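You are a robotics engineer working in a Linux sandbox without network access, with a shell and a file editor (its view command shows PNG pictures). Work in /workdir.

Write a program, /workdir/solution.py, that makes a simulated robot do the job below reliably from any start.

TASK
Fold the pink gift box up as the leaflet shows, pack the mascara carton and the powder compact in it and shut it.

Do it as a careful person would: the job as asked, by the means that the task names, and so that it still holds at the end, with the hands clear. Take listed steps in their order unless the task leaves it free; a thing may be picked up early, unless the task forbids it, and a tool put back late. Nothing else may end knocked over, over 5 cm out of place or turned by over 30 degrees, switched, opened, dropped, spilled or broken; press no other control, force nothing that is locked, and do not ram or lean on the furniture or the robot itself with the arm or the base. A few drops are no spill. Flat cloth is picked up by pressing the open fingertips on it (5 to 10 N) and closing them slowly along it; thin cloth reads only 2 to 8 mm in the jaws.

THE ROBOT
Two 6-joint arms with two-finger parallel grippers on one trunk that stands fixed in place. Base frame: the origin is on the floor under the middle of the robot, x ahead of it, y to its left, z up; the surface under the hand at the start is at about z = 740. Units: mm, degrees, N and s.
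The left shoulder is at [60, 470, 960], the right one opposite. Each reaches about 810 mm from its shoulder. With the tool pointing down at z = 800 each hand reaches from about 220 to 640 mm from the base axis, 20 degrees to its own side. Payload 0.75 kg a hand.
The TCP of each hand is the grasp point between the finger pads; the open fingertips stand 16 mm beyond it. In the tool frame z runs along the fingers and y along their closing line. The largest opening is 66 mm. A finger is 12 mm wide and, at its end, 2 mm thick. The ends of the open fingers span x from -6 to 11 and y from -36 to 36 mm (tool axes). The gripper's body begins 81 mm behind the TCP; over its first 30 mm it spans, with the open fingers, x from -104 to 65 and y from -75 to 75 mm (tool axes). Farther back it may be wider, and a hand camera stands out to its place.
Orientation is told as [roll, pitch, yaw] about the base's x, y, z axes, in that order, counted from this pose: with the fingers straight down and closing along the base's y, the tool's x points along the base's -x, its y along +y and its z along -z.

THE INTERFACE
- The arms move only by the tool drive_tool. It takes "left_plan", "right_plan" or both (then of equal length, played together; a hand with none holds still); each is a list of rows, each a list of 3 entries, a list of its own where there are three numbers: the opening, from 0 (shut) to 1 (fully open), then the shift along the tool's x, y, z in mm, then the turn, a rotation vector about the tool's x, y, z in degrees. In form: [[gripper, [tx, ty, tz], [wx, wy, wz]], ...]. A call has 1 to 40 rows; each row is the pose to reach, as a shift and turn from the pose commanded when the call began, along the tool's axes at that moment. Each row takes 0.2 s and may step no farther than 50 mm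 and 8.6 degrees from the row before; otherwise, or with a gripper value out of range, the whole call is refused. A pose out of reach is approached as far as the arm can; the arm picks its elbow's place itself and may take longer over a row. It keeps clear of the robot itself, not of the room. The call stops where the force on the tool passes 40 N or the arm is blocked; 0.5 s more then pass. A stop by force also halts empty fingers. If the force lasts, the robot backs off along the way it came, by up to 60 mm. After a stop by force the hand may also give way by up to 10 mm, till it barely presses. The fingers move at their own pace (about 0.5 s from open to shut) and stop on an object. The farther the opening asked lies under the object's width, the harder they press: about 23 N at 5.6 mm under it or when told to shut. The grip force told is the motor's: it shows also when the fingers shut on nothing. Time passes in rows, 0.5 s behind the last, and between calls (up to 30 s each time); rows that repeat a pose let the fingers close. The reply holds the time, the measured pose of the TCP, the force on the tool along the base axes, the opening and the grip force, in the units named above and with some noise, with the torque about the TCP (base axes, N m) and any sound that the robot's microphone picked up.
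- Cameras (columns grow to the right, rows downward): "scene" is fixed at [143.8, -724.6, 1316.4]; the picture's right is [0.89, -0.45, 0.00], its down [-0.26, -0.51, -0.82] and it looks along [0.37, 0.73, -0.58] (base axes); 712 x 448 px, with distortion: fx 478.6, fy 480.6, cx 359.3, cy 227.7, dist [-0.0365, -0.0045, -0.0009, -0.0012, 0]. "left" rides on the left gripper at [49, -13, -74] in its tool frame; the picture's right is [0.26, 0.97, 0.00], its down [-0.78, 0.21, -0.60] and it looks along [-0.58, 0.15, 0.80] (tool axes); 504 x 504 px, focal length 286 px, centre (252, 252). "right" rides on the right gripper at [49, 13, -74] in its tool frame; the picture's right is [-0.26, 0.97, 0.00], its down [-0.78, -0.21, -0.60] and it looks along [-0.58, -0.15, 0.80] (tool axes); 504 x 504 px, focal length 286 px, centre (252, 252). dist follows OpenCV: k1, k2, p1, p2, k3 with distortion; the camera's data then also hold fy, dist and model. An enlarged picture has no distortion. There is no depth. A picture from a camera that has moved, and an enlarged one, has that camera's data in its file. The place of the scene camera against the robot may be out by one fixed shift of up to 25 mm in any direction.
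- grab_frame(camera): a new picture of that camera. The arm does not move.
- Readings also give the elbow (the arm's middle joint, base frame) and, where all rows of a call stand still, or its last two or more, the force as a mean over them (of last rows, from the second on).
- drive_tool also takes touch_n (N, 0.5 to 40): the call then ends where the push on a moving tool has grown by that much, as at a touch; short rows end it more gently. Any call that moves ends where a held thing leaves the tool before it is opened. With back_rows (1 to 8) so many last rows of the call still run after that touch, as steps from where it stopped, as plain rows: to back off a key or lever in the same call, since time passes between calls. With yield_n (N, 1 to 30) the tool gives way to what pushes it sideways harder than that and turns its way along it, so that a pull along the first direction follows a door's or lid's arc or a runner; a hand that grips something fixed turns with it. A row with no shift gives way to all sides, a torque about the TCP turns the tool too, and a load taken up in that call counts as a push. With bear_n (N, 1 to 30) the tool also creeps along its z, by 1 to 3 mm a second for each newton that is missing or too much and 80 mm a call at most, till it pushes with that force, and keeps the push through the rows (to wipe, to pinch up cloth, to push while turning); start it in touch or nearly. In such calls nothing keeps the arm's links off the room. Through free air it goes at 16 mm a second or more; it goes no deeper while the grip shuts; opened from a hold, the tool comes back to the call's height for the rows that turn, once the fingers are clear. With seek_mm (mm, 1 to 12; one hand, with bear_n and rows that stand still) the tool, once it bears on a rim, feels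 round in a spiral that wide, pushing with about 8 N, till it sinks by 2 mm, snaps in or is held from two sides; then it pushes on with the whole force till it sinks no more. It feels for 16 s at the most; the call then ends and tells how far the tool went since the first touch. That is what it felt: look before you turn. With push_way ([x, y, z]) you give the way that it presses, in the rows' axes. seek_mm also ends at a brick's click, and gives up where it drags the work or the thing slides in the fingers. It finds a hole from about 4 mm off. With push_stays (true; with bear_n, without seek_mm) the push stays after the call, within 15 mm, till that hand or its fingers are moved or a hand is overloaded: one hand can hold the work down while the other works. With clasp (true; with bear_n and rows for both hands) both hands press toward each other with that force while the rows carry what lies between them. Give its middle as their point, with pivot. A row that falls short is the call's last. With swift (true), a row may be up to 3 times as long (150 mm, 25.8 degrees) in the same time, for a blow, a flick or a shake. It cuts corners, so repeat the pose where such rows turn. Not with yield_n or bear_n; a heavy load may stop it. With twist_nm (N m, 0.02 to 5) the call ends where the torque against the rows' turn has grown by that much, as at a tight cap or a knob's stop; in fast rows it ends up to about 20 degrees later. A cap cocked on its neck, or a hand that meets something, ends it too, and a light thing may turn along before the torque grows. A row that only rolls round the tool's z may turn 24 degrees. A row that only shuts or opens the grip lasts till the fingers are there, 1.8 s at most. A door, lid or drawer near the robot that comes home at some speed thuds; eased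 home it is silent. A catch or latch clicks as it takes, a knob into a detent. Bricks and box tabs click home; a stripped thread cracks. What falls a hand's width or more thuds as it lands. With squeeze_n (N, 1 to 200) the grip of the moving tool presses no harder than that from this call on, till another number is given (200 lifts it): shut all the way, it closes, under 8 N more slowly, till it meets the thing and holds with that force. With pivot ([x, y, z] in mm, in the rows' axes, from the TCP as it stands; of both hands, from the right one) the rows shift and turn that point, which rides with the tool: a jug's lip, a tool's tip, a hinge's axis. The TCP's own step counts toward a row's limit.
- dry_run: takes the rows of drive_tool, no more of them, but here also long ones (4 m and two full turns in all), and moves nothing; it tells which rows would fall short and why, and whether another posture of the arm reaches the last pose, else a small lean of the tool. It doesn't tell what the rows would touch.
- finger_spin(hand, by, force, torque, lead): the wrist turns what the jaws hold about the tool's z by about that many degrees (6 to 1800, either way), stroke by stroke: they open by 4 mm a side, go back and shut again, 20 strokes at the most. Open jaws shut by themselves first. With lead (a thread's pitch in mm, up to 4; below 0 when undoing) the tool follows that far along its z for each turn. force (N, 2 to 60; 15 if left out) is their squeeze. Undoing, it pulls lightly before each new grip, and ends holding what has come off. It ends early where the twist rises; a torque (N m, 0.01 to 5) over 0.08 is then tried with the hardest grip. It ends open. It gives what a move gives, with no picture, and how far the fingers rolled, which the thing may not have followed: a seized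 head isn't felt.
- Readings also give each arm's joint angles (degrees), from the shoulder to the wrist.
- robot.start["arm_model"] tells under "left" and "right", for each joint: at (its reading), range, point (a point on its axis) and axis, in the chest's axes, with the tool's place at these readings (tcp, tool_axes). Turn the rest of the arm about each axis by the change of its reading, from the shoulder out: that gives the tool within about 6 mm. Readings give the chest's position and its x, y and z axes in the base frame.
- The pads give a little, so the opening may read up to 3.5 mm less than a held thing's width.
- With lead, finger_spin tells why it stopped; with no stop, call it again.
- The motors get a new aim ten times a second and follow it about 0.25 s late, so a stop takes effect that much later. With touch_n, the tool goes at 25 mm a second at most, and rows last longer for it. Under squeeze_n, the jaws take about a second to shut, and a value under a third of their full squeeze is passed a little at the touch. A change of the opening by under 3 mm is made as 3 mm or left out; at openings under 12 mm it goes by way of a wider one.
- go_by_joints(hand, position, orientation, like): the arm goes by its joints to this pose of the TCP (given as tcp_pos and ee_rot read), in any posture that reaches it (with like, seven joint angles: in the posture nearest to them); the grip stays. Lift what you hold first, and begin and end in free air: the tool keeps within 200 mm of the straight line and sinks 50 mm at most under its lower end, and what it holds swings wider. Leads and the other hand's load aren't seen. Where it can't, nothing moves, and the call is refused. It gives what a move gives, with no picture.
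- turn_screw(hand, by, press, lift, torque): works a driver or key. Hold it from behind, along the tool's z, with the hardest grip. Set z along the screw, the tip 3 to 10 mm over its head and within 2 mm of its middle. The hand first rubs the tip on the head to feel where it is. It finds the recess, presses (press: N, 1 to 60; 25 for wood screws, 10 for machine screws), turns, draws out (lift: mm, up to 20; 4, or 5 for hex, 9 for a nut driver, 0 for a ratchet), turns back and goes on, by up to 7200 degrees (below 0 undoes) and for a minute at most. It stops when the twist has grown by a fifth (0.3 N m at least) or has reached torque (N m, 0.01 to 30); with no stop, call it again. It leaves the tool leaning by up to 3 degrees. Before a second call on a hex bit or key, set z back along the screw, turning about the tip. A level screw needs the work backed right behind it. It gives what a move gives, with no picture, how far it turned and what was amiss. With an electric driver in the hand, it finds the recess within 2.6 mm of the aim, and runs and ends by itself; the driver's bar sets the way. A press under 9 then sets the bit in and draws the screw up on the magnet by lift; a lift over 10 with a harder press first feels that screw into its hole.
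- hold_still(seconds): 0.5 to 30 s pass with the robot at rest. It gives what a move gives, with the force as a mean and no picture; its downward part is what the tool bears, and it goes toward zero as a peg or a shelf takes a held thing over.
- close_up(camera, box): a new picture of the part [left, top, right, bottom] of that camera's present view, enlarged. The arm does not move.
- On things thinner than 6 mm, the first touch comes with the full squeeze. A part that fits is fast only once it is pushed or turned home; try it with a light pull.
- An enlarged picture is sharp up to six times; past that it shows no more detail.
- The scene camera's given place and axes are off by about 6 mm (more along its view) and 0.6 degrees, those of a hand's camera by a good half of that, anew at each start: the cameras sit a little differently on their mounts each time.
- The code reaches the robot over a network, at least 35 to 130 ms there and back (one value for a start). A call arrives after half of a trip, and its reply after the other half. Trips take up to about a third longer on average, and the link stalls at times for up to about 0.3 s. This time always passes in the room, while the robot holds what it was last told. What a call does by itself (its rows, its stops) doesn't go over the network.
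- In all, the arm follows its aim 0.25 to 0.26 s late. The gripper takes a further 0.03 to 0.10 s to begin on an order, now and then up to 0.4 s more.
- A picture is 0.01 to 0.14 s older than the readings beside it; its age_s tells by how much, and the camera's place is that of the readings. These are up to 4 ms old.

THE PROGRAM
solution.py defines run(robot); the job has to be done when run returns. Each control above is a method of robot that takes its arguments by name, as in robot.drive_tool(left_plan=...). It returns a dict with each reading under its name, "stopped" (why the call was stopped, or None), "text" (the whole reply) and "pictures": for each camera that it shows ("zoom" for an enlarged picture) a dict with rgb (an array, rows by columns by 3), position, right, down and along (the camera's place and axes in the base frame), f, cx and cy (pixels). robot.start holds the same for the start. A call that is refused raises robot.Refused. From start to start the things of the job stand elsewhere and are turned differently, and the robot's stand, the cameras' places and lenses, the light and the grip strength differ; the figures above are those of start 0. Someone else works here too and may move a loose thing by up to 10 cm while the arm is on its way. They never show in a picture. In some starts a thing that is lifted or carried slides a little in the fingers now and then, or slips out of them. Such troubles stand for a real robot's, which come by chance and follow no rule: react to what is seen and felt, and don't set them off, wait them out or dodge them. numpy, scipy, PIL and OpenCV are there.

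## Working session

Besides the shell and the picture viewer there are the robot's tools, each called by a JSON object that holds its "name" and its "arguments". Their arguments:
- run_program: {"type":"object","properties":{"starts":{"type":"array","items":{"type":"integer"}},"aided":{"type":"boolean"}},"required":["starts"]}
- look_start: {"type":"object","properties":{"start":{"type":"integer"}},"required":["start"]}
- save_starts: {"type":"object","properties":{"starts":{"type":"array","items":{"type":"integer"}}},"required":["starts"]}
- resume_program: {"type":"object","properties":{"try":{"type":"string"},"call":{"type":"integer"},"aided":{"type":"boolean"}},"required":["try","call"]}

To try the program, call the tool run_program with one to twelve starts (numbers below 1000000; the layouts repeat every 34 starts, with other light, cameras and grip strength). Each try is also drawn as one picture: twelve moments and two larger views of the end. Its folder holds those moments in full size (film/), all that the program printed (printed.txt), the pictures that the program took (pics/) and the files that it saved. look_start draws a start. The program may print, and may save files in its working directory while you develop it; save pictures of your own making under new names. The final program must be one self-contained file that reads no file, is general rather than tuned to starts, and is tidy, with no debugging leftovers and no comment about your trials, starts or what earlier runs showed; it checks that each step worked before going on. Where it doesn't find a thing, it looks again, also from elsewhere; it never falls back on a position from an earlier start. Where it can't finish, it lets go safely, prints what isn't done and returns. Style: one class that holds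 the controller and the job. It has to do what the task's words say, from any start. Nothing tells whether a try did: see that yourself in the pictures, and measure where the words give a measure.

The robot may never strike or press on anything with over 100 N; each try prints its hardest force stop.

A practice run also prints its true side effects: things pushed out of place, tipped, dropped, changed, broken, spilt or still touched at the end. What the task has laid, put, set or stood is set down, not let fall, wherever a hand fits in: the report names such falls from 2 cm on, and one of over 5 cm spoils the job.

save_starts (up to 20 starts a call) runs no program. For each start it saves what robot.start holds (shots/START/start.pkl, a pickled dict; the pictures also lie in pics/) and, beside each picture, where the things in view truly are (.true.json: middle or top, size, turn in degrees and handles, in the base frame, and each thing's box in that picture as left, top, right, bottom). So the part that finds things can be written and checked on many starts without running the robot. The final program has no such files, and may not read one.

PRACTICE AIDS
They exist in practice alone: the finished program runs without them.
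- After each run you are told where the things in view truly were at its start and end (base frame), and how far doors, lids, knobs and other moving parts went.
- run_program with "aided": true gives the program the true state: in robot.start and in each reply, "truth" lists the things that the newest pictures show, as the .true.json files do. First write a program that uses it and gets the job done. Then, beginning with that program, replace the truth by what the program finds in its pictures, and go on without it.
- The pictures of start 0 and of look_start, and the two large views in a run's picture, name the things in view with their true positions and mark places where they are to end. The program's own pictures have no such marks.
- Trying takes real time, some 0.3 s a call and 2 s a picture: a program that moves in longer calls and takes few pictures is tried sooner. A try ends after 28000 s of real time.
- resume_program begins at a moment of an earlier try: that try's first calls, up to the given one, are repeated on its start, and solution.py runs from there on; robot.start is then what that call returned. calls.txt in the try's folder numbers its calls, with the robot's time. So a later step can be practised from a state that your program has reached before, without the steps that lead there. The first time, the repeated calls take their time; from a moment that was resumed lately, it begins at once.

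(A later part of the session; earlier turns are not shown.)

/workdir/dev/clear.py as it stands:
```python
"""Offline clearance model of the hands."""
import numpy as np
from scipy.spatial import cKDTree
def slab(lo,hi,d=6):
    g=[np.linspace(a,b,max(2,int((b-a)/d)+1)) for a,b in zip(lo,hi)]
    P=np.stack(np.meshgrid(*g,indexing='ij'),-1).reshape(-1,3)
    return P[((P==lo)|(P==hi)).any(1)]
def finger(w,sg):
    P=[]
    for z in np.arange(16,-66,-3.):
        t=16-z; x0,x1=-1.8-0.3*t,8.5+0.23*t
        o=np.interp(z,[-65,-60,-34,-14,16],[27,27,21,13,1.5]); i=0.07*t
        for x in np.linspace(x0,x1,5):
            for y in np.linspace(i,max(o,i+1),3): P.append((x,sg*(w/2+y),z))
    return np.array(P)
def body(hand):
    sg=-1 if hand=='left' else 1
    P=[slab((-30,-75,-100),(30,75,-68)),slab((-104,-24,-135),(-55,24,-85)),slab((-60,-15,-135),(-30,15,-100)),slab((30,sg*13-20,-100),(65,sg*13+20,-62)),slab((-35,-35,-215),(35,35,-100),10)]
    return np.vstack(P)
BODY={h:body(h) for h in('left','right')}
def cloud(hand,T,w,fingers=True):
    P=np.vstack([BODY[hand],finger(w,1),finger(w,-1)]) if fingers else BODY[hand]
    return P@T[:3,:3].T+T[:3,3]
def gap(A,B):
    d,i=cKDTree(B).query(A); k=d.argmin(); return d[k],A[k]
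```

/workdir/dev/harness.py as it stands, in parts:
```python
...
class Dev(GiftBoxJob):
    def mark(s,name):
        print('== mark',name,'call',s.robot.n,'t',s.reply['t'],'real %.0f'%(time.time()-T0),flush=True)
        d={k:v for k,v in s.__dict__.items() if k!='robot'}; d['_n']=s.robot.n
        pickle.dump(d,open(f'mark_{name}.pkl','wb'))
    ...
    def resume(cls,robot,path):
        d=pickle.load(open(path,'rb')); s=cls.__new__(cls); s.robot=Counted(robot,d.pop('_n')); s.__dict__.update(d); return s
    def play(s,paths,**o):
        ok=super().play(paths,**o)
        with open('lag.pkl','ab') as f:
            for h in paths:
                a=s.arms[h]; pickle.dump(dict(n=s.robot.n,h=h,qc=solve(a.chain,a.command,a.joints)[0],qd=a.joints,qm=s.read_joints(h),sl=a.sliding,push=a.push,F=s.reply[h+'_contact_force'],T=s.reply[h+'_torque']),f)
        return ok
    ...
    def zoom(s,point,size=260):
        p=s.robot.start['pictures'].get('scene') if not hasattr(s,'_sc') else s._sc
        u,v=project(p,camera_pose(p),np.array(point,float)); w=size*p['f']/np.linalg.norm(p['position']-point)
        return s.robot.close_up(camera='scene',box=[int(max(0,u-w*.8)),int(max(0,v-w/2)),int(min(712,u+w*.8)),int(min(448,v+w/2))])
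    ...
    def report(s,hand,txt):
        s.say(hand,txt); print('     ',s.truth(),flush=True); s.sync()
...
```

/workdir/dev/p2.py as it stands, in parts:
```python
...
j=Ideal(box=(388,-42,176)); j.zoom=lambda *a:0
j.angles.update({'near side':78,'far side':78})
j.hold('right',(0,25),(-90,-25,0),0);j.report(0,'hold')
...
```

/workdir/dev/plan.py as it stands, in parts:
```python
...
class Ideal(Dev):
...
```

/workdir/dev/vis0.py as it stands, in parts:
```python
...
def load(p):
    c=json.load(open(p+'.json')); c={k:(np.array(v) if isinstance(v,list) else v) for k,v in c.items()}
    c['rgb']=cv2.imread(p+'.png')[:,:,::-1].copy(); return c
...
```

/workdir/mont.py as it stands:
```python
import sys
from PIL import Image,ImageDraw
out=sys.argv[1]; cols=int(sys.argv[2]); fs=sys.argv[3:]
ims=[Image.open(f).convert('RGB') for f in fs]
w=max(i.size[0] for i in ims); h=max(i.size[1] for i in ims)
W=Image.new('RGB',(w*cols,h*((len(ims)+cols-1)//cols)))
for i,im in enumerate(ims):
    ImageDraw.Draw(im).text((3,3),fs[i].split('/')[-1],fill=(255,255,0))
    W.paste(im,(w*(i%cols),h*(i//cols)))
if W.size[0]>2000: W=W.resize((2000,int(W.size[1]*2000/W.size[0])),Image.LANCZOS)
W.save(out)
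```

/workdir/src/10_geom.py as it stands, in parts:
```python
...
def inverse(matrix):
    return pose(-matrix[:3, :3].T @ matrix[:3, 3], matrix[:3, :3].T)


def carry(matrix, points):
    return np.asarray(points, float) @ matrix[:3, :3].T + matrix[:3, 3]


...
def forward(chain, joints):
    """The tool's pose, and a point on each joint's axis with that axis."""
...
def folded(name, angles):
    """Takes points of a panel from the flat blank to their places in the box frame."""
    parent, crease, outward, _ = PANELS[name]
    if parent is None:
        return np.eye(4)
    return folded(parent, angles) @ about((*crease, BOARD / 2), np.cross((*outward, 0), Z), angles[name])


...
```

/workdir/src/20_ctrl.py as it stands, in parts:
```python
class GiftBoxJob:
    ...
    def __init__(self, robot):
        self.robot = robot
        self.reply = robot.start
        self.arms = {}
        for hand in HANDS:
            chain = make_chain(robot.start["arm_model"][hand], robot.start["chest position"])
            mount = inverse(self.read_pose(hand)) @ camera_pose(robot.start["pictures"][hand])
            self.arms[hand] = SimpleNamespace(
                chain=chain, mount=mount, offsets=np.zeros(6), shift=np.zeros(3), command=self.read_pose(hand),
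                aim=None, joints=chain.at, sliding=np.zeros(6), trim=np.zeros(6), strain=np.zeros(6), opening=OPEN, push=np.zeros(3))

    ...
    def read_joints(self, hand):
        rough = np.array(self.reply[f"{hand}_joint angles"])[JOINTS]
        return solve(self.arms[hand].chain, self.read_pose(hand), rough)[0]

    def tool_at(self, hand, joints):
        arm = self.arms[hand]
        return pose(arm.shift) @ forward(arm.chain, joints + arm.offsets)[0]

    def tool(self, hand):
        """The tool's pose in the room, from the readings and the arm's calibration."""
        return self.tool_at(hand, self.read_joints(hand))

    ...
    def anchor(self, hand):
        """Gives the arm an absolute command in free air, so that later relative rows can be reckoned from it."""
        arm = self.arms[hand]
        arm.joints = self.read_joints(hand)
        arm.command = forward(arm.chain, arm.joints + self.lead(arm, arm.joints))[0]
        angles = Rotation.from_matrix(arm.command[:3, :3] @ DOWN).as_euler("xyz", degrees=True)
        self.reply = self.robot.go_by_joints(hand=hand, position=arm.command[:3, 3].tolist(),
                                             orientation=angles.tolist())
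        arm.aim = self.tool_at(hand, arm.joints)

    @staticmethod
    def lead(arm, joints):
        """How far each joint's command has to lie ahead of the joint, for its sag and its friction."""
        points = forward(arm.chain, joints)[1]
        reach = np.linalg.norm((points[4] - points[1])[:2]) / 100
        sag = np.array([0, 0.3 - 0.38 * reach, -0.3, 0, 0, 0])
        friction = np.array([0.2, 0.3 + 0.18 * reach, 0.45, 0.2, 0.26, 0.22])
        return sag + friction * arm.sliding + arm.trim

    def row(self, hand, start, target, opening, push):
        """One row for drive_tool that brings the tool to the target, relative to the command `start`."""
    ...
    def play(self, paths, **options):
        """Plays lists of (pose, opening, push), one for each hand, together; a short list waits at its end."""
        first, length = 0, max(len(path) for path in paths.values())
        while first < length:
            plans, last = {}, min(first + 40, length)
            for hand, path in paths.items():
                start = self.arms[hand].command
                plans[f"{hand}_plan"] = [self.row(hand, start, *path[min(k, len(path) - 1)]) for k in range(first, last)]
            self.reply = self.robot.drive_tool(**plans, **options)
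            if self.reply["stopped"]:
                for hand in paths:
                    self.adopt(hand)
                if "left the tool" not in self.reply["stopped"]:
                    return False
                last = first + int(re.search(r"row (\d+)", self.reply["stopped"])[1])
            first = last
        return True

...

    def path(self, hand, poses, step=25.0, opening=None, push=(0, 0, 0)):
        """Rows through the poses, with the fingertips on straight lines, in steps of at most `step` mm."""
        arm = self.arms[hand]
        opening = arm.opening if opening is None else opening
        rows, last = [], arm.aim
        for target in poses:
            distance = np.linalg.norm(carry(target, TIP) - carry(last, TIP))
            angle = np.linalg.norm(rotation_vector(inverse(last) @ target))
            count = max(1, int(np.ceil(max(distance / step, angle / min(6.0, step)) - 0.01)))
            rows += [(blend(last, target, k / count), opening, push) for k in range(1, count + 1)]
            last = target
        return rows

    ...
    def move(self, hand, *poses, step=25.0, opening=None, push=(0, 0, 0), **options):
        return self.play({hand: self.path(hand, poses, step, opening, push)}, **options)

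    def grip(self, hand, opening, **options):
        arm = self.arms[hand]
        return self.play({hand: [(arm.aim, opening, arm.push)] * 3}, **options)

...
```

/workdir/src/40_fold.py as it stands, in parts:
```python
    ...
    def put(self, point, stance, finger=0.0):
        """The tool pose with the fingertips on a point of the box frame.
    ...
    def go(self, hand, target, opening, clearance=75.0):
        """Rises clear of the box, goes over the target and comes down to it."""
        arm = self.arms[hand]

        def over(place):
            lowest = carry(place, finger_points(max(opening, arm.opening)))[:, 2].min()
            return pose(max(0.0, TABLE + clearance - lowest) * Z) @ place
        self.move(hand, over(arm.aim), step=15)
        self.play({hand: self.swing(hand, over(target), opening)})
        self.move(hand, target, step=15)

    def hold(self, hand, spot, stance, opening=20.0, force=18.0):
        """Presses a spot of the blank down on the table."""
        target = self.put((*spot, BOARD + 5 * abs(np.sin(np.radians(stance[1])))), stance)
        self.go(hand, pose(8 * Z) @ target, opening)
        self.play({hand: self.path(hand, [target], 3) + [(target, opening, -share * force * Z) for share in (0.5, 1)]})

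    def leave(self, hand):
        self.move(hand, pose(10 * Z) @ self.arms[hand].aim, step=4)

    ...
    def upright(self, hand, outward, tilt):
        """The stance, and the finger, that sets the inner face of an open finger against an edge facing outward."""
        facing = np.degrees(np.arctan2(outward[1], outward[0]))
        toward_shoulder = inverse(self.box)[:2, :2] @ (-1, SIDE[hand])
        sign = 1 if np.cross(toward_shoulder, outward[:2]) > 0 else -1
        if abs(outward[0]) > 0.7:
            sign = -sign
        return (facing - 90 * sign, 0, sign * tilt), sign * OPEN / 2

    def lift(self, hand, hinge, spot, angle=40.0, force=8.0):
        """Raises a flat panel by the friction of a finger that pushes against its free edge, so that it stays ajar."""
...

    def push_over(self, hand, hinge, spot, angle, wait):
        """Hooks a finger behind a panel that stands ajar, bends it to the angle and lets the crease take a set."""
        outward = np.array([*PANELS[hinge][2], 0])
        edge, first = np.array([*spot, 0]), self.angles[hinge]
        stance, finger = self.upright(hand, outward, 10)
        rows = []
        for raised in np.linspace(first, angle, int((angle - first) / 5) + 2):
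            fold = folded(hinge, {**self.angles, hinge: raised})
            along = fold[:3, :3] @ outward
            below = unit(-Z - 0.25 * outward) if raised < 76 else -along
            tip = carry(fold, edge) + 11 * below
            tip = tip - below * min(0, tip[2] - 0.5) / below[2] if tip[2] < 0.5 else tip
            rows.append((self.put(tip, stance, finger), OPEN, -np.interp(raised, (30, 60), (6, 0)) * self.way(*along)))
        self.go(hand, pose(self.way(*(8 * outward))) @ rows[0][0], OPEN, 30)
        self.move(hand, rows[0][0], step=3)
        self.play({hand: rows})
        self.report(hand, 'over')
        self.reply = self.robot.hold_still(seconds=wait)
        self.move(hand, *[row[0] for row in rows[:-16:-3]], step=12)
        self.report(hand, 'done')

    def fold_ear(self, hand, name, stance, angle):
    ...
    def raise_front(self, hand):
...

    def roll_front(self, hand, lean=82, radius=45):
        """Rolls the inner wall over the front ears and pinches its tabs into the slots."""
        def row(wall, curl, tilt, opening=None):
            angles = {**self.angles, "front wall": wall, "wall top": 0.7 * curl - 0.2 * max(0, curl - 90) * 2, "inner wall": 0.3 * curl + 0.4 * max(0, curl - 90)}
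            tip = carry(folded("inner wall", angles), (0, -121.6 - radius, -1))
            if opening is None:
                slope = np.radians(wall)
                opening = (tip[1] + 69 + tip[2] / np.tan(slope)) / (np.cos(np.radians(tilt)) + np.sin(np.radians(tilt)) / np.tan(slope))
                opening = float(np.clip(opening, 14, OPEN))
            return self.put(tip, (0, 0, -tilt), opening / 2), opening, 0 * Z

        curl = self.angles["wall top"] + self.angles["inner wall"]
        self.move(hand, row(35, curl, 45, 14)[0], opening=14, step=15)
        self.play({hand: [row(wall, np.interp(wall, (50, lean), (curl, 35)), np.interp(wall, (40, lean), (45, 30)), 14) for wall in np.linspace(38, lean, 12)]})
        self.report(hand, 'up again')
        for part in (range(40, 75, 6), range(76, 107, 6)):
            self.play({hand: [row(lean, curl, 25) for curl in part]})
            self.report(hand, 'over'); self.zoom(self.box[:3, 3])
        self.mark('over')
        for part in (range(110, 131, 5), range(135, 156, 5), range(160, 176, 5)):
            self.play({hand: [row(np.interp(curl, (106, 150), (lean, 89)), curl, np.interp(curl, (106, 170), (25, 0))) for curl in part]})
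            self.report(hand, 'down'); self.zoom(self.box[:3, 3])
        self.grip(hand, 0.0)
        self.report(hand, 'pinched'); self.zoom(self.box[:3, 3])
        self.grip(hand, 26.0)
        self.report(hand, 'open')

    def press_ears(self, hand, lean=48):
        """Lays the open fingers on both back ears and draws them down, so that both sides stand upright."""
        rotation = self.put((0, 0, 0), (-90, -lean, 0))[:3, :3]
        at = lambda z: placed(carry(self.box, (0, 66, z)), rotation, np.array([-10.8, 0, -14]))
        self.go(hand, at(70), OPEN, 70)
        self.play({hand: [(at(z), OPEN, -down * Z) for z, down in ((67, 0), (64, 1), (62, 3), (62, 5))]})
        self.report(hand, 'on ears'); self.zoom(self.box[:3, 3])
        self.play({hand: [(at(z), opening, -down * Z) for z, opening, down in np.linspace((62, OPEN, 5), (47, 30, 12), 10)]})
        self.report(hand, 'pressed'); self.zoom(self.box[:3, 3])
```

View /workdir/pics/m.png

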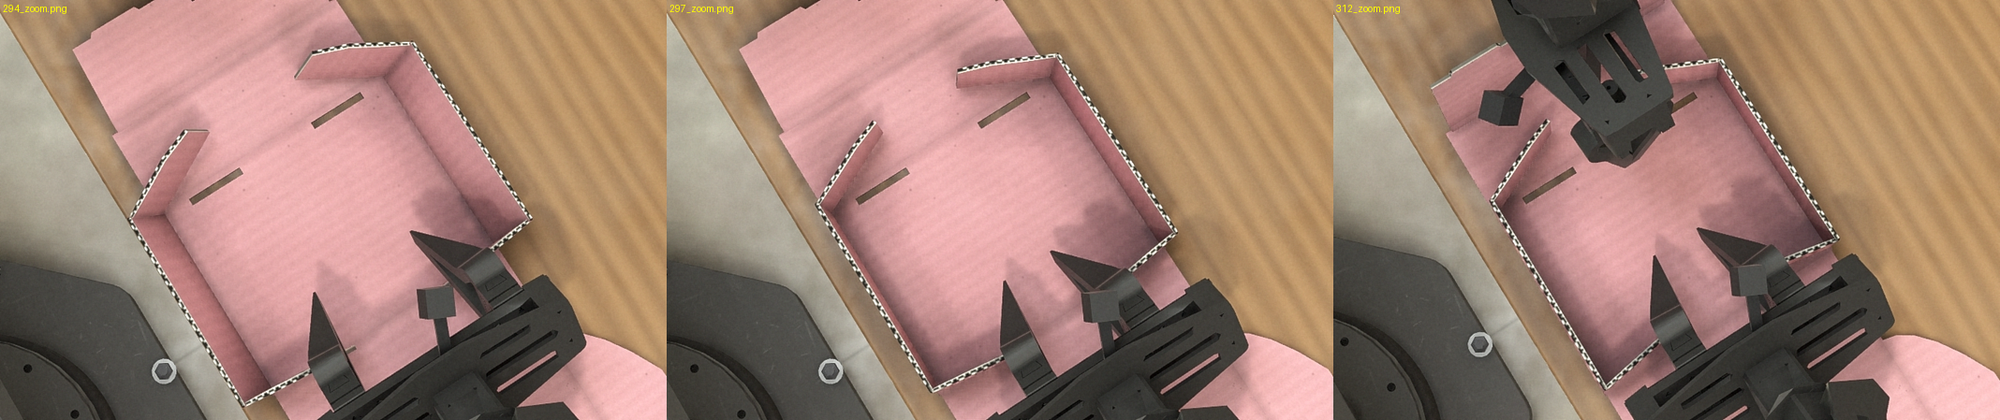

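```bash
cd /workdir; sed -i 's/np.linspace((62, OPEN, 5), (47, 30, 12), 10)/np.linspace((62, OPEN, 5), (47, 25, 18), 10)/' src/40_fold.py
cat > solution.py <<'E'
import sys; sys.path.insert(0,'/workdir/dev')
from harness import *
def run(robot):
    j=Dev.resume(robot,'/workdir/runs/030_start31/mark_back.pkl')
    j.hold('right',(0,25),(-90,-25,0),0,22)
    for n in('far','near'): j.fold_ear('left',n+' front ear',(90,-25,0),148)
    j.mark('ears')
    j.raise_front('left')
    j.mark('wall')
    j.leave('right')
    j.press_ears('right')
    j.mark('pressed')
    j.roll_front('left',87)
    j.mark('rolled')
E
```

```text
(no output)
```

{"name": "resume_program", "arguments": {"try": "030_start31", "call": 245, "aided": true}}

```text
start 31: the program ran to its end; ended at 426 s after 62 calls; force stops 0; side effects: giftbox inner is still touched; giftbox right back ear is still touched; giftbox left back ear is still touched; picture: runs/031_start31/film.png
truly, at the start (base frame, mm): pink gift box middle [386.0, -6.0, 741.0], turned -179.0 degrees; mascara carton middle [551.0, 197.0, 749.0], turned 11.0 degrees; pink gift box inside top [386.0, -8.0, 743.0], turned -179.0 degrees; powder compact middle [409.0, 224.0, 749.0], turned 161.0 degrees; pink gift box inner wall middle [383.0, 149.0, 741.0], turned to -0.0 degrees (shut 90.0, open 0.0); pink gift box wall top middle [383.0, 119.0, 741.0], turned to -0.0 degrees (shut 90.0, open 0.0); pink gift box front wall middle [384.0, 88.0, 741.0], turned to -0.0 degrees (shut 90.0, open 0.0); pink gift box back wall middle [388.0, -100.0, 741.0], turned to -0.0 degrees (shut 90.0, open 0.0); pink gift box right side middle [277.0, -8.0, 741.0], turned to -0.0 degrees (shut 90.0, open 0.0);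 pink gift box right back ear middle [279.0, -101.0, 741.0], turned to 0.0 degrees (shut 90.0, open 0.0); pink gift box right front ear middle [275.0, 84.0, 741.0], turned to -0.0 degrees (shut 90.0, open 0.0); pink gift box left front ear middle [493.0, 89.0, 741.0], turned to -0.0 degrees (shut 90.0, open 0.0); pink gift box lid middle [390.0, -189.0, 741.0], turned to -0.0 degrees (shut 90.0, open 0.0); pink gift box left side middle [495.0, -4.0, 741.0], turned to -0.0 degrees (shut 90.0, open 0.0); pink gift box left back ear middle [497.0, -96.0, 741.0], turned to 0.0 degrees (shut 90.0, open 0.0); pink gift box right lid wing middle [292.0, -194.0, 741.0], turned to 0.0 degrees (shut 90.0, open 0.0)
truly, at the end (base frame, mm): pink gift box middle [388.0, -40.0, 741.0], turned 180.0 degrees; mascara carton middle [551.0, 197.0, 749.0], turned 11.0 degrees; pink gift box inside top [388.0, -41.0, 743.0], turned 180.0 degrees; powder compact middle [409.0, 224.0, 749.0], turned 161.0 degrees; pink gift box wall top middle [388.0, 25.0, 796.0], turned to 94.8 degrees (shut 90.0, open 0.0); pink gift box inner wall middle [388.0, 8.0, 772.0], turned to 57.5 degrees (shut 90.0, open 0.0); pink gift box front wall middle [388.0, 28.0, 769.0], turned to 88.7 degrees (shut 90.0, open 0.0); pink gift box left back ear middle [440.0, -109.0, 769.0], turned to 78.1 degrees (shut 90.0, open 0.0); pink gift box right back ear middle [335.0, -109.0, 769.0], turned to 76.5 degrees (shut 90.0, open 0.0); pink gift box right front ear middle [336.0, 24.0, 769.0], turned to 89.5 degrees (shut 90.0, open 0.0); pink gift box back wall middle [388.0, -134.0, 742.0], turned to 0.0 degrees (shut 90.0, open 0.0); pink gift box left side middle [469.0, -40.0, 769.0], turned to 90.1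 degrees (shut 90.0, open 0.0); pink gift box right side middle [307.0, -39.0, 769.0], turned to 90.0 degrees (shut 90.0, open 0.0); pink gift box lid middle [387.0, -223.0, 742.0], turned to -0.0 degrees (shut 90.0, open 0.0); pink gift box left lid wing middle [484.0, -226.0, 742.0], turned to 0.0 degrees (shut 90.0, open 0.0); pink gift box right lid wing middle [290.0, -225.0, 742.0], turned to 0.0 degrees (shut 90.0, open 0.0)
truly, parts that move: pink gift box inner wall turns from 90 (shut) to 0 (open) degrees: -0 at the start, -0 to 63.8 on the way, 57.5 at the end; pink gift box wall top turns from 90 (shut) to 0 (open) degrees: -0 at the start, -0 to 96.8 on the way, 94.8 at the end; pink gift box front wall turns from 90 (shut) to 0 (open) degrees: -0 at the start, -0 to 90.4 on the way, 88.7 at the end; pink gift box back wall turns from 90 (shut) to 0 (open) degrees: -0 at the start, -0 to 0.2 on the way, 0 at the end; pink gift box right side turns from 90 (shut) to 0 (open) degrees: -0 at the start, -0 to 90 on the way, 90 at the end; pink gift box right back ear turns from 90 (shut) to 0 (open) degrees: 0 at the start, 0 to 145.8 on the way, 76.5 at the end; pink gift box right front ear turns from 90 (shut) to 0 (open) degrees: -0 at the start, -0 to 146.6 on the way, 89.5 at the end; pink gift box left front ear turns from 90 (shut) to 0 (open) degrees: -0 at the start, -0 to 145.6 on the way, 90 at the end
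fw=89.0 iw=5.8 lbe=85.6 lfe=91.2 ls=68.4 rbe=85.1 rfe=91.0 rs=69.6 wt=13.0 box [388.0, -39.0, 741.0] 180.0 tilt 0
273 left let go tip [   1.6 -166.   111.6] err [ 1.6 -1.5 -2.7] F [-3.4  2.9 -4. ] w 49.5
      fw=48.4 iw=5.8 lbe=85.6 lfe=85.2 ls=68.4 rbe=85.1 rfe=85.7 rs=69.6 wt=13.0 box [387.0, -39.0, 741.0] 180.0 tilt 0
== mark wall call 274 t 400.4 real 118
279 right on ears tip [-2.3 35.3 54.6] err [-2.3  1.   2.2] F [-2.2 -0.1 11.7] w 65.1
      fw=48.0 iw=5.8 lbe=85.4 lfe=85.1 ls=70.3 rbe=84.0 rfe=85.7 rs=70.4 wt=13.0 box [387.0, -40.0, 741.0] 180.0 tilt 0
282 right pressed tip [-1.2 37.8 38.9] err [-1.2  3.5  1.5] F [ 2.6  3.4 25.9] w 25.7
      fw=47.7 iw=5.8 lbe=81.0 lfe=85.4 ls=88.2 rbe=79.7 rfe=85.7 rs=88.3 wt=13.0 box [387.0, -40.0, 741.0] 180.0 tilt 0
== mark pressed call 284 t 409.5 real 126
286 left up again tip [  0.1 -57.1  93.3] err [ 0.1 -2.2  0.3] F [ 5.7 -8.1  1.9] w 13.7
      fw=89.9 iw=7.7 lbe=81.0 lfe=89.6 ls=88.2 rbe=79.7 rfe=89.6 rs=88.2 wt=17.7 box [388.0, -40.0, 742.0] 180.0 tilt 0
288 left over tip [ -1.3 -49.3  74.1] err [-1.3  1.9  5.4] F [ 5.3 -6.5  4.3] w 46.4
      fw=90.4 iw=17.4 lbe=80.2 lfe=90.0 ls=88.8 rbe=79.0 rfe=90.0 rs=88.6 wt=39.6 box [388.0, -40.0, 741.0] 180.0 tilt 0
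291 left over tip [ -0.8 -45.4  50. ] err [-0.8  2.7  7.4] F [-2.9  1.9  5.7] w 49.9
      fw=90.1 iw=17.3 lbe=79.7 ls=89.0 rbe=78.5 rfe=89.7 rs=88.9 wt=71.0 box [388.0, -40.0, 741.0] 180.0 tilt 0
== mark over call 293 t 417.6 real 138
294 left down tip [ -1.2 -48.5  38. ] err [-1.2  1.6  6.7] F [ 6.4 -9.8  6.3] w 39.0
      fw=90.4 iw=22.0 lbe=79.3 ls=89.4 rbe=77.9 rfe=90.0 rs=89.4 wt=92.2 box [388.0, -40.0, 741.0] 180.0 tilt 0
297 left down tip [ -2.4 -54.3  32.1] err [-2.4  1.3  9.2] F [  7.8 -12.    9.3] w 26.1
      fw=90.4 iw=45.8 lbe=78.8 ls=89.8 rbe=77.3 rfe=90.0 rs=89.9 wt=96.5 box [388.0, -40.0, 741.0] 180.0 tilt 0
300 left down tip [ -2.7 -59.   30. ] err [-2.7  2.8 11. ] F [-4.9  7.7 -0.1] w 17.9
      fw=89.3 iw=62.9 lbe=78.6 ls=90.0 rbe=77.2 rfe=89.6 rs=90.0 wt=96.8 box [388.0, -40.0, 742.0] 180.0 tilt 0
303 left pinched tip [ -2.9 -59.2  30. ] err [-2.9  2.6 11. ] F [-3.6  6.2  1.8] w 17.6
      fw=89.1 iw=63.8 lbe=78.6 ls=90.0 rbe=77.0 rfe=89.6 rs=90.0 wt=96.3 box [388.0, -40.0, 742.0] 180.0 tilt 0
306 left open tip [ -3.  -59.1  30. ] err [-3.   2.7 11. ] F [-3.   7.6  0. ] w 25.7
      fw=88.7 iw=57.5 lbe=78.1 ls=90.1 rbe=76.5 rfe=89.5 rs=90.0 wt=94.8 box [388.0, -40.0, 741.0] 180.0 tilt 0
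== mark rolled call 307 t 425.6 real 154
```

```bash
cd /workdir; python3 mont.py pics/m.png 3 $(ls runs/031_start31/pics/*zoom.png | tail -6); grep -E "^#30[0-6] " runs/031_start31/text.txt | cut -c1-420
```

```text
#300 drive_tool t: 422.9
#301 grab_frame taken
#302 close_up 3.47 times; it has an f, cx and cy of its own
#303 drive_tool t: 424.2
#304 grab_frame taken
#305 close_up 3.47 times; it has an f, cx and cy of its own
#306 drive_tool t: 425.6
```

View /workdir/pics/m.png

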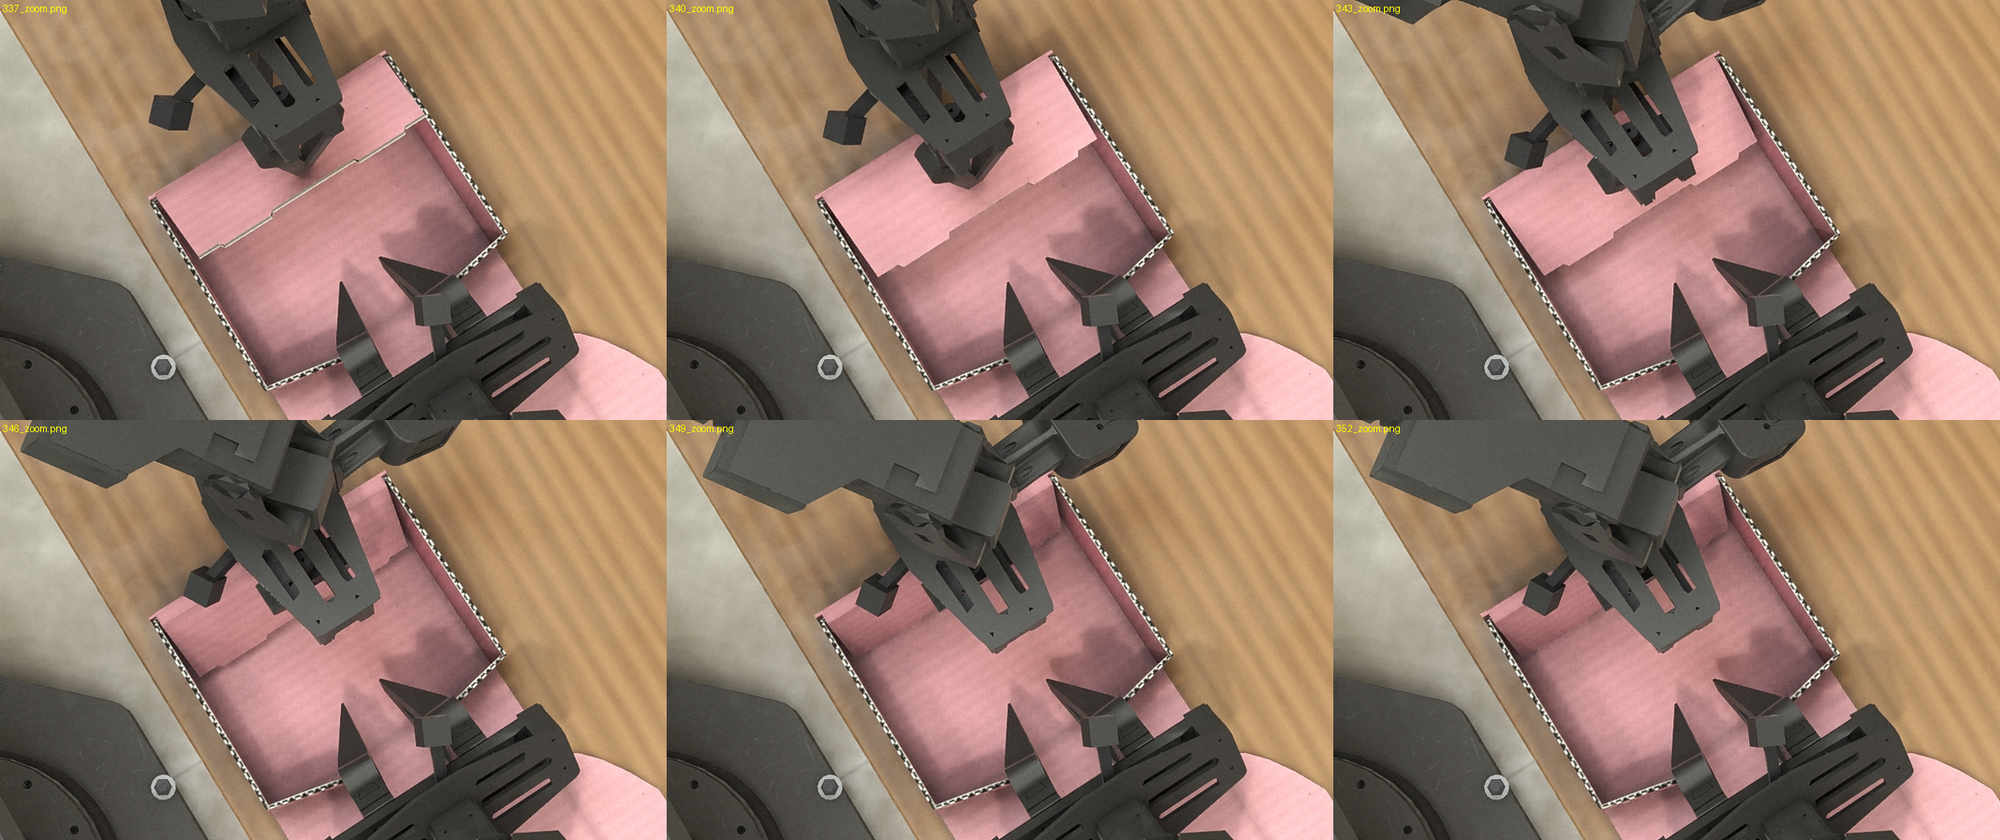

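```bash
cd /workdir; python3 - <<'E'
s=open('src/40_fold.py').read()
a=s.index("    def roll_front"); b=s.index("    def press_ears")
s=s[:a]+'''    def roll_front(self, hand, radius=51):
        """Rolls the inner wall over the front ears and pinches its tabs into the slots."""
        def row(wall, curl, tilt, opening=None):
            top = np.interp(curl, (0, 57, 88, 114, 142), (0, 40, 71, 92, 96))
            angles = {**self.angles, "front wall": wall, "wall top": top, "inner wall": curl - top}
            tip = carry(folded("inner wall", angles), (0, -121.6 - radius, 0))
            if opening is None:
                opening = float(np.clip((tip[1] + 69) / np.cos(np.radians(tilt)), 14, OPEN))
            return self.put(tip, (0, 0, -tilt), opening / 2), opening, 0 * Z

        curl = self.angles["wall top"] + self.angles["inner wall"]
        self.move(hand, row(35, curl, 45, 14)[0], opening=14, step=15)
        self.play({hand: [row(wall, np.interp(wall, (50, 88), (curl, 35)), np.interp(wall, (40, 88), (45, 30)), 14) for wall in np.linspace(38, 88, 12)]})
        self.play({hand: [row(89, curl, 25) for curl in range(40, 107, 6)]})
        self.report(hand, 'over')
        self.play({hand: [row(89, curl, np.interp(curl, (106, 160), (25, 0))) for curl in range(110, 161, 5)]})
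        self.report(hand, 'down'); self.zoom(self.box[:3, 3])
        self.mark('down')

'''+s[b:]
open('src/40_fold.py','w').write(s)
E
cat > solution.py <<'E'
import sys; sys.path.insert(0,'/workdir/dev')
from harness import *
def run(robot):
    j=Dev.resume(robot,'/workdir/runs/031_start31/mark_pressed.pkl')
    j.roll_front('left'); h='left'
    z=carry(inverse(j.box)@j.tool(h),TIP)[2]
    at=lambda t,w: j.put((0,-68.1+w/2,z+2),(0,0,-t))
    j.play({h:[(at(0,20),0.0,0*Z)]*5}); j.report(h,'pinch'); print(j.reply['left_gripper_force'])
    for t in (8,-6,6,-6,4,0):
        w=j.reply['left_width']
        if w<11: break
        j.move(h,at(t,w),step=3); j.report(h,f'rock {t}')
    j.zoom(j.box[:3,3])
    j.grip(h,34); j.report(h,'open')
    j.mark('rolled')
E
```

```text
(no output)
```

{"name": "resume_program", "arguments": {"try": "031_start31", "call": 284, "aided": true}}

```text
start 31: the program ran to its end; ended at 427 s after 16 calls; force stops 0; side effects: none; picture: runs/032_start31/film.png
truly, at the start (base frame, mm): pink gift box middle [386.0, -6.0, 741.0], turned -179.0 degrees; mascara carton middle [551.0, 197.0, 749.0], turned 11.0 degrees; pink gift box inside top [386.0, -8.0, 743.0], turned -179.0 degrees; powder compact middle [409.0, 224.0, 749.0], turned 161.0 degrees; pink gift box inner wall middle [383.0, 149.0, 741.0], turned to -0.0 degrees (shut 90.0, open 0.0); pink gift box wall top middle [383.0, 119.0, 741.0], turned to -0.0 degrees (shut 90.0, open 0.0); pink gift box front wall middle [384.0, 88.0, 741.0], turned to -0.0 degrees (shut 90.0, open 0.0); pink gift box back wall middle [388.0, -100.0, 741.0], turned to -0.0 degrees (shut 90.0, open 0.0); pink gift box right side middle [277.0, -8.0, 741.0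], turned to -0.0 degrees (shut 90.0, open 0.0); pink gift box right back ear middle [279.0, -101.0, 741.0], turned to 0.0 degrees (shut 90.0, open 0.0); pink gift box right front ear middle [275.0, 84.0, 741.0], turned to -0.0 degrees (shut 90.0, open 0.0); pink gift box left front ear middle [493.0, 89.0, 741.0], turned to -0.0 degrees (shut 90.0, open 0.0); pink gift box lid middle [390.0, -189.0, 741.0], turned to -0.0 degrees (shut 90.0, open 0.0); pink gift box left side middle [495.0, -4.0, 741.0], turned to -0.0 degrees (shut 90.0, open 0.0); pink gift box left back ear middle [497.0, -96.0, 741.0], turned to 0.0 degrees (shut 90.0, open 0.0); pink gift box right lid wing middle [292.0, -194.0, 741.0], turned to 0.0 degrees (shut 90.0, open 0.0)
truly, at the end (base frame, mm): pink gift box middle [387.0, -45.0, 742.0], turned 180.0 degrees; mascara carton middle [551.0, 197.0, 749.0], turned 11.0 degrees; pink gift box inside top [387.0, -47.0, 743.0], turned 180.0 degrees; powder compact middle [409.0, 224.0, 749.0], turned 161.0 degrees; pink gift box wall top middle [387.0, 18.0, 797.0], turned to 77.9 degrees (shut 90.0, open 0.0); pink gift box inner wall middle [387.0, 15.0, 771.0], turned to 101.2 degrees (shut 90.0, open 0.0); pink gift box front wall middle [387.0, 22.0, 769.0], turned to 89.6 degrees (shut 90.0, open 0.0); pink gift box left front ear middle [440.0, 18.0, 770.0], turned to 89.6 degrees (shut 90.0, open 0.0); pink gift box left back ear middle [441.0, -116.0, 770.0], turned to 75.1 degrees (shut 90.0, open 0.0); pink gift box right back ear middle [333.0, -115.0, 770.0], turned to 77.8 degrees (shut 90.0, open 0.0); pink gift box right front ear middle [334.0, 18.0, 770.0], turned to 89.6 degrees (shut 90.0, open 0.0); pink gift box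 back wall middle [387.0, -139.0, 742.0], turned to 0.1 degrees (shut 90.0, open 0.0); pink gift box left side middle [469.0, -45.0, 769.0], turned to 88.8 degrees (shut 90.0, open 0.0); pink gift box right side middle [305.0, -45.0, 769.0], turned to 88.8 degrees (shut 90.0, open 0.0); pink gift box lid middle [387.0, -228.0, 742.0], turned to -0.1 degrees (shut 90.0, open 0.0); pink gift box left lid wing middle [484.0, -231.0, 742.0], turned to 0.1 degrees (shut 90.0, open 0.0)
truly, parts that move: pink gift box inner wall turns from 90 (shut) to 0 (open) degrees: -0 at the start, -0 to 106.2 on the way, 101.2 at the end; pink gift box wall top turns from 90 (shut) to 0 (open) degrees: -0 at the start, -0 to 97 on the way, 77.9 at the end; pink gift box front wall turns from 90 (shut) to 0 (open) degrees: -0 at the start, -0 to 90.4 on the way, 89.6 at the end; pink gift box back wall turns from 90 (shut) to 0 (open) degrees: -0 at the start, -0 to 4.3 on the way, 0.1 at the end; pink gift box right side turns from 90 (shut) to 0 (open) degrees: -0 at the start, -0 to 90 on the way, 88.8 at the end; pink gift box right back ear turns from 90 (shut) to 0 (open) degrees: 0 at the start, 0 to 85.7 on the way, 77.8 at the end; pink gift box right front ear turns from 90 (shut) to 0 (open) degrees: -0 at the start, -0 to 146.6 on the way, 89.6 at the end; pink gift box left front ear turns from 90 (shut) to 0 (open) degrees: -0 at the start, -0 to 145.6 on the way, 89.6 at the end
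287 left over tip [ -1.7 -42.3  40.2] err [-1.7  1.1  5.1] F [-1.4  1.   4.9] w 56.9
      fw=90.3 iw=17.3 lbe=79.5 lfe=89.8 ls=89.2 rbe=78.3 rfe=89.8 rs=89.1 wt=80.5 box [388.0, -40.0, 741.0] 180.0 tilt 0
STOP 289 stopped in row 11 (left hand): the held thing left the tool; the commanded pose is now the measured one
289 left down tip [ -3.  -55.8  22.2] err [0. 0. 0.] F [ 1.6 -3.1  0.1] w 23.0
      fw=90.4 iw=60.5 lbe=78.5 lfe=90.0 ls=90.0 rbe=76.9 rfe=90.0 rs=90.0 wt=96.9 box [388.0, -40.0, 741.0] 180.0 tilt 0
== mark down call 291 t 420.1 real 92
292 left pinch tip [ -1.9 -54.6  38.8] err [-1.9  3.5 14.6] F [-5.2  7.2 -3.8] w 14.0
      bw=4.3 fw=89.1 iw=94.2 lbe=78.4 lfe=89.6 ls=89.3 lid=1.9 rbe=77.7 rfe=89.6 rs=89.4 wt=76.0 box [387.0, -43.0, 751.0] 180.0 tilt 6
32.0
294 left rock 8 tip [ -2.3 -60.   31.2] err [-2.3  1.1  7. ] F [-7.7 11.  -6.8] w 12.1
      bw=1.0 fw=89.6 iw=106.2 lbe=74.8 lfe=89.6 ls=89.4 lid=1.4 rbe=76.8 rfe=89.6 rs=89.4 wt=69.7 box [386.0, -43.0, 746.0] 180.0 tilt 3
296 left rock -6 tip [ -3.5 -58.   39.3] err [-3.5  4.  15.1] F [  8.4 -11.4   1.4] w 8.2
      bw=3.0 fw=89.7 iw=102.5 lbe=75.2 lfe=89.6 ls=88.9 lid=2.4 rbe=77.8 rfe=89.6 rs=88.9 wt=77.8 box [387.0, -46.0, 751.0] 180.0 tilt 5
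299 left open tip [ -2.5 -61.   39.3] err [-3.5  4.  15.1] F [  7.5 -11.1   0. ] w 34.3
      fw=89.6 iw=101.2 lbe=75.1 lfe=89.6 ls=88.8 rbe=77.8 rfe=89.6 rs=88.8 wt=77.9 box [387.0, -45.0, 742.0] 180.0 tilt 0
== mark rolled call 300 t 426.5 real 103
```

```bash
cd /workdir; grep -n -i -E "click|sound|heard|microph|thud" runs/032_start31/text.txt | cut -c1-300; awk '/^#294 /,/^#295 /' runs/032_start31/text.txt | cut -c1-200; python3 mont.py pics/m.png 2 $(ls runs/032_start31/pics/*zoom.png | tail -2)
```

```text
#294 drive_tool t: 423.0
left_tcp_pos: [390.9, 17.2, 788.4]
left_ee_rot: [-9.7, -1.4, -1.4]
left_contact_force: [7.7, -11.0, -6.8]
left_torque: [0.51, -0.01, -0.03]
left_width: 12.1
left_gripper_force: 24.1
left_joint angles: [52.0, 47.7, 0.0, 68.5, 6.2, 55.5, 47.4]
left_elbow: [220.9, 262.9, 1118.0]
right_tcp_pos: [383.0, -92.1, 784.6]
right_ee_rot: [2.7, 46.4, -86.1]
right_contact_force: [-0.9, -0.3, 1.1]
right_torque: [-0.06, 0.09, 0.06]
right_width: 24.6
right_gripper_force: 0.1
right_joint angles: [35.8, 36.2, 0.0, 108.5, 84.9, 36.3, 49.9]
right_elbow: [243.3, -338.1, 1166.9]
left joints allow a turn about the tool's z of: [220.0, -120.0]
chest position: [-0.1, 0.1, 959.9]
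chest axes: [[1.0, 0.0, 0.0], [0.0, 1.0, 0.0], [0.0, 0.0, 1.0]]
#295 grab_frame taken
```

View /workdir/pics/m.png

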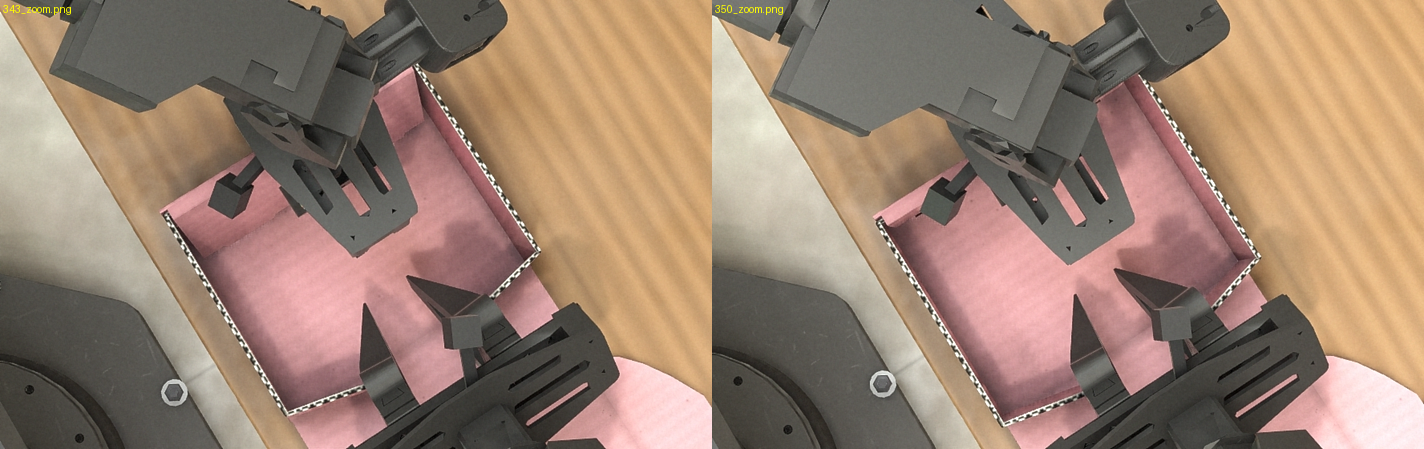

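```bash
cd /workdir; awk '/^#28[4-9] |^#29[0-9] /{print substr($0,1,200)} /tcp_pos|contact_force|stopp|_width/{printf "   %s", $0} /^chest axes/{print ""}' runs/032_start31/text.txt | cut -c1-330; python3 - <<'E'
import pickle,numpy as np
np.set_printoptions(precision=2,suppress=True)
f=open('/workdir/runs/032_start31/lag.pkl','rb')
while 1:
    try:d=pickle.load(f)
    except: break
    print(d['n'],d['h'],'qc-qm',d['qc']-d['qm'],'qd-qm',d['qd']-d['qm'])
E
tail -22 runs/032_start31/calls.txt | cut -c1-160
```

```text
#285 drive_tool t: 411.0
   left_tcp_pos: [390.4, 123.6, 819.3]   left_contact_force: [0.6, -1.4, 2.7]   left_width: 13.7   right_tcp_pos: [382.9, -90.6, 785.7]   right_contact_force: [-2.4, -1.6, 24.7]   right_width: 25.7
#286 drive_tool t: 413.9
   left_tcp_pos: [390.9, 19.4, 852.9]   left_contact_force: [-6.0, 7.8, 0.8]   left_width: 13.7   right_tcp_pos: [383.0, -90.5, 785.8]   right_contact_force: [0.0, -2.7, 23.6]   right_width: 25.7
#287 drive_tool t: 416.9
   left_tcp_pos: [391.7, 8.6, 796.7]   left_contact_force: [1.4, -1.0, 4.9]   left_width: 56.9   right_tcp_pos: [383.2, -91.5, 785.0]   right_contact_force: [-1.7, -3.6, 25.2]   right_width: 25.4
#288 grab_frame taken
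#289 drive_tool t: 420.1
   left_tcp_pos: [392.2, 13.4, 779.0]   left_contact_force: [-1.6, 3.1, 0.1]   left_width: 23.0   right_tcp_pos: [383.3, -91.9, 784.8]   right_contact_force: [-1.8, -0.6, 4.5]   right_width: 27.7
   stopped in row 11 (left hand): the held thing left the tool; the commanded pose is now the measured one#290 grab_frame taken
#291 close_up 3.47 times; it has an f, cx and cy of its own
#292 drive_tool t: 421.8
   left_tcp_pos: [391.1, 12.5, 795.7]   left_contact_force: [5.2, -7.2, -3.8]   left_width: 14.0   right_tcp_pos: [383.0, -92.1, 784.6]   right_contact_force: [0.1, -1.0, 0.5]   right_width: 24.6
#293 grab_frame taken
#294 drive_tool t: 423.0
   left_tcp_pos: [390.9, 17.2, 788.4]   left_contact_force: [7.7, -11.0, -6.8]   left_width: 12.1   right_tcp_pos: [383.0, -92.1, 784.6]   right_contact_force: [-0.9, -0.3, 1.1]   right_width: 24.6
#295 grab_frame taken
#296 drive_tool t: 425.1
   left_tcp_pos: [390.4, 11.0, 795.7]   left_contact_force: [-8.4, 11.4, 1.4]   left_width: 8.2   right_tcp_pos: [383.3, -92.3, 784.6]   right_contact_force: [0.2, -0.1, 0.3]   right_width: 24.6
#297 grab_frame taken
#298 close_up 3.47 times; it has an f, cx and cy of its own
#299 drive_tool t: 426.5
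   left_tcp_pos: [390.4, 11.0, 795.7]   left_contact_force: [-7.5, 11.1, 0.0]   left_width: 34.3   right_tcp_pos: [383.3, -92.3, 784.6]   right_contact_force: [-0.2, 0.1, -0.2]   right_width: 24.6
285 left qc-qm [-0.3   0.1  -0.01  0.57  0.46 -0.53] qd-qm [-0.1   0.27 -0.16  0.37  0.2  -0.31]
286 left qc-qm [ 0.43 -0.14 -1.14 -0.25  0.27  0.29] qd-qm [ 0.23  0.22 -0.39 -0.05  0.01  0.07]
287 left qc-qm [ 0.18  0.12  0.04 -0.29 -0.11  0.03] qd-qm [ 0.14  0.52 -0.11 -0.49  0.15  0.25]
289 left qc-qm [0. 0. 0. 0. 0. 0.] qd-qm [0. 0. 0. 0. 0. 0.]
292 left qc-qm [ 0.29 -1.37 -0.35 -0.19  0.51  0.03] qd-qm [ 0.09  1.75 -0.5  -0.39  0.25  0.25]
294 left qc-qm [-0.12 -2.22  0.09  0.3  -0.24 -0.19] qd-qm [ 0.08  0.76 -0.06  0.1   0.02  0.03]
296 left qc-qm [ 0.19  1.12 -0.96 -0.02  0.52  0.16] qd-qm [-0.01  1.67 -0.22  0.18  0.26 -0.06]
299 left qc-qm [ 0.19  1.12 -0.96 -0.02  0.52  0.16] qd-qm [-0.01  1.67 -0.22  0.18  0.26 -0.06]
279 406.9 s drive_tool
280 406.9 s grab_frame
281 407.0 s close_up
282 409.5 s drive_tool
283 409.6 s grab_frame
284 409.6 s close_up
285 411.0 s drive_tool
286 413.9 s drive_tool
287 416.9 s drive_tool
288 416.9 s grab_frame
289 420.1 s drive_tool
290 420.2 s grab_frame
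291 420.2 s close_up
292 421.8 s drive_tool
293 421.8 s grab_frame
294 423.0 s drive_tool
295 423.0 s grab_frame
296 425.1 s drive_tool
297 425.1 s grab_frame
298 425.2 s close_up
299 426.5 s drive_tool
300 426.6 s grab_frame
```

```bash
cd /workdir; python3 - <<'E'
s=open('src/20_ctrl.py').read()
s=s.replace('''    @staticmethod
    def lead(arm, joints):
        """How far each joint's command has to lie ahead of the joint, for its sag and its friction."""''','''    @staticmethod
    def lead(arm, joints):
        """How far each joint's command has to lie ahead of the joint, for its sag and its friction."""''')
a=s.index("            if self.reply[\"stopped\"]:"); b=s.index("    def path(")
s=s[:a]+'''            stopped = self.reply["stopped"]
            if stopped:
                resting = {hand: [(arm.aim, arm.opening, arm.push)] for hand, arm in self.arms.items()
                           if hand not in paths and arm.push.any()}
                for hand in HANDS:
                    self.adopt(hand)
                if "left the tool" not in stopped:
                    return False
                last, paths = first + int(re.search(r"row (\\d+)", stopped)[1]) - 1, {**paths, **resting}
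            first = last
        return True

    def adopt(self, hand):
        """After a stop the robot holds each arm where it is, and counts further rows from there."""
        arm = self.arms[hand]
        arm.joints, arm.aim, arm.adrift = self.read_joints(hand), self.tool(hand), True
        arm.strain, arm.push, arm.sliding = np.zeros(6), np.zeros(3), np.zeros(6)
        arm.command = forward(arm.chain, arm.joints + self.lead(arm, arm.joints))[0]

'''+s[b:]
s=s.replace("        arm.aim = self.tool_at(hand, arm.joints)\n\n    @static","        arm.aim, arm.adrift = self.tool_at(hand, arm.joints), False\n\n    @static")
s=s.replace("aim=None, joints","aim=None, adrift=True, joints")
open('src/20_ctrl.py','w').write(s)
s=open('src/40_fold.py').read()
s=s.replace('''        self.move(hand, over(arm.aim), step=15)
''','''        self.move(hand, over(arm.aim), step=15)
        if getattr(arm, 'adrift', False):
            self.anchor(hand)
''')
s=s.replace("sign = 1 if np.cross(toward_shoulder, outward[:2]) > 0 else -1","sign = 1 if np.linalg.det([toward_shoulder, outward[:2]]) > 0 else -1")
s=s.replace("def push_over(self, hand, hinge, spot, angle, wait):","def push_over(self, hand, hinge, spot, angle, wait, lean=(0, 0, 0)):")
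s=s.replace("rows.append((self.put(tip, stance, finger), OPEN,","rows.append((self.put(tip, stance + np.interp(raised, (25, 80), (0, 1)) * np.array(lean), finger), OPEN,")
open('src/40_fold.py','w').write(s)
E
cat > dev/p3.py <<'E'
from plan import *
def tray(j):
    P=[]
    for n in('front wall','near side','far side','near back ear','far back ear'):
        sh=np.array(PANELS[n][3]); g=np.stack(np.meshgrid(*[np.linspace(a,b,25) for a,b in zip(sh.min(0),sh.max(0))]),-1).reshape(-1,2)
        P.append(carry(j.box@folded(n,{k:90 for k in PANELS}),np.c_[g,0*g[:,0]+1.5]))
    return np.vstack(P)
for box in((388,65,180),):
  for hv,hl,hu in((140,20,35),(150,25,35),(160,25,30)):
    print('---',box,hv,hl,hu)
    j=Ideal(box=box); j.zoom=lambda *a:0
    for name,sg in(('far wing',-1),('near wing',1)):
        j.go('right',j.put((0,300,90),(-90,-22,0)),66)
        j.hold('left',(-sg*hu,hv),(90,-hl,0),66); j.report(0,'hold'); print('tray',clear.gap(clear.cloud('left',j.arms['left'].aim,66),tray(j))[0])
        j.tool=lambda h:j.arms[h].aim
        j.lift('right',name,(sg*123.3,198)); j.report(0,'lift'); j.angles[name]=12
        j.push_over('right',name,(sg*123.3,198),160,5,(0,-35,0))
    j.go('right',j.put((0,300,90),(-90,-22,0)),66)
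    j.hold('left',(0,hv),(90,-hl,0),66); j.report(0,'hold')
    j.lift('right','flap',(0,290)); j.report(0,'lift'); j.angles['flap']=12
    j.push_over('right','flap',(0,290),108,5,(0,0,25))
E
cd dev; python3 p3.py | grep -v -E "low|^done"
```

```text
--- (388, 65, 180) 140 20 35
hold jstep=-6l reach=22r range=14l2 j5=42r hands=104[  9. 171. 158.] body z=63l platform=108l leaflet x=-414r
tray 23.060901207869787
lift jstep=-8r reach=39r range=15r2 j5=42r hands=19[  2. 165. 117.] body z=78r platform=156r leaflet x=-537r
over jstep=-5r reach=28r range=11r2 j5=47r hands=28[  2. 167. 111.] body z=36r platform=170r leaflet x=-542rTraceback (most recent call last):
  File "/workdir/dev/p3.py", line 14, in <module>
    j.hold('left',(-sg*hu,hv),(90,-hl,0),66); j.report(0,'hold'); print('tray',clear.gap(clear.cloud('left',j.arms['left'].aim,66),tray(j))[0])
    ~~~~~~^^^^^^^^^^^^^^^^^^^^^^^^^^^^^^^^^^
  File "job", line 552, in hold
  File "job", line 546, in go
  File "job", line 332, in swing
harness.GiftBoxJob.Stuck: the left hand can't reach [423. -66. 831.]
```

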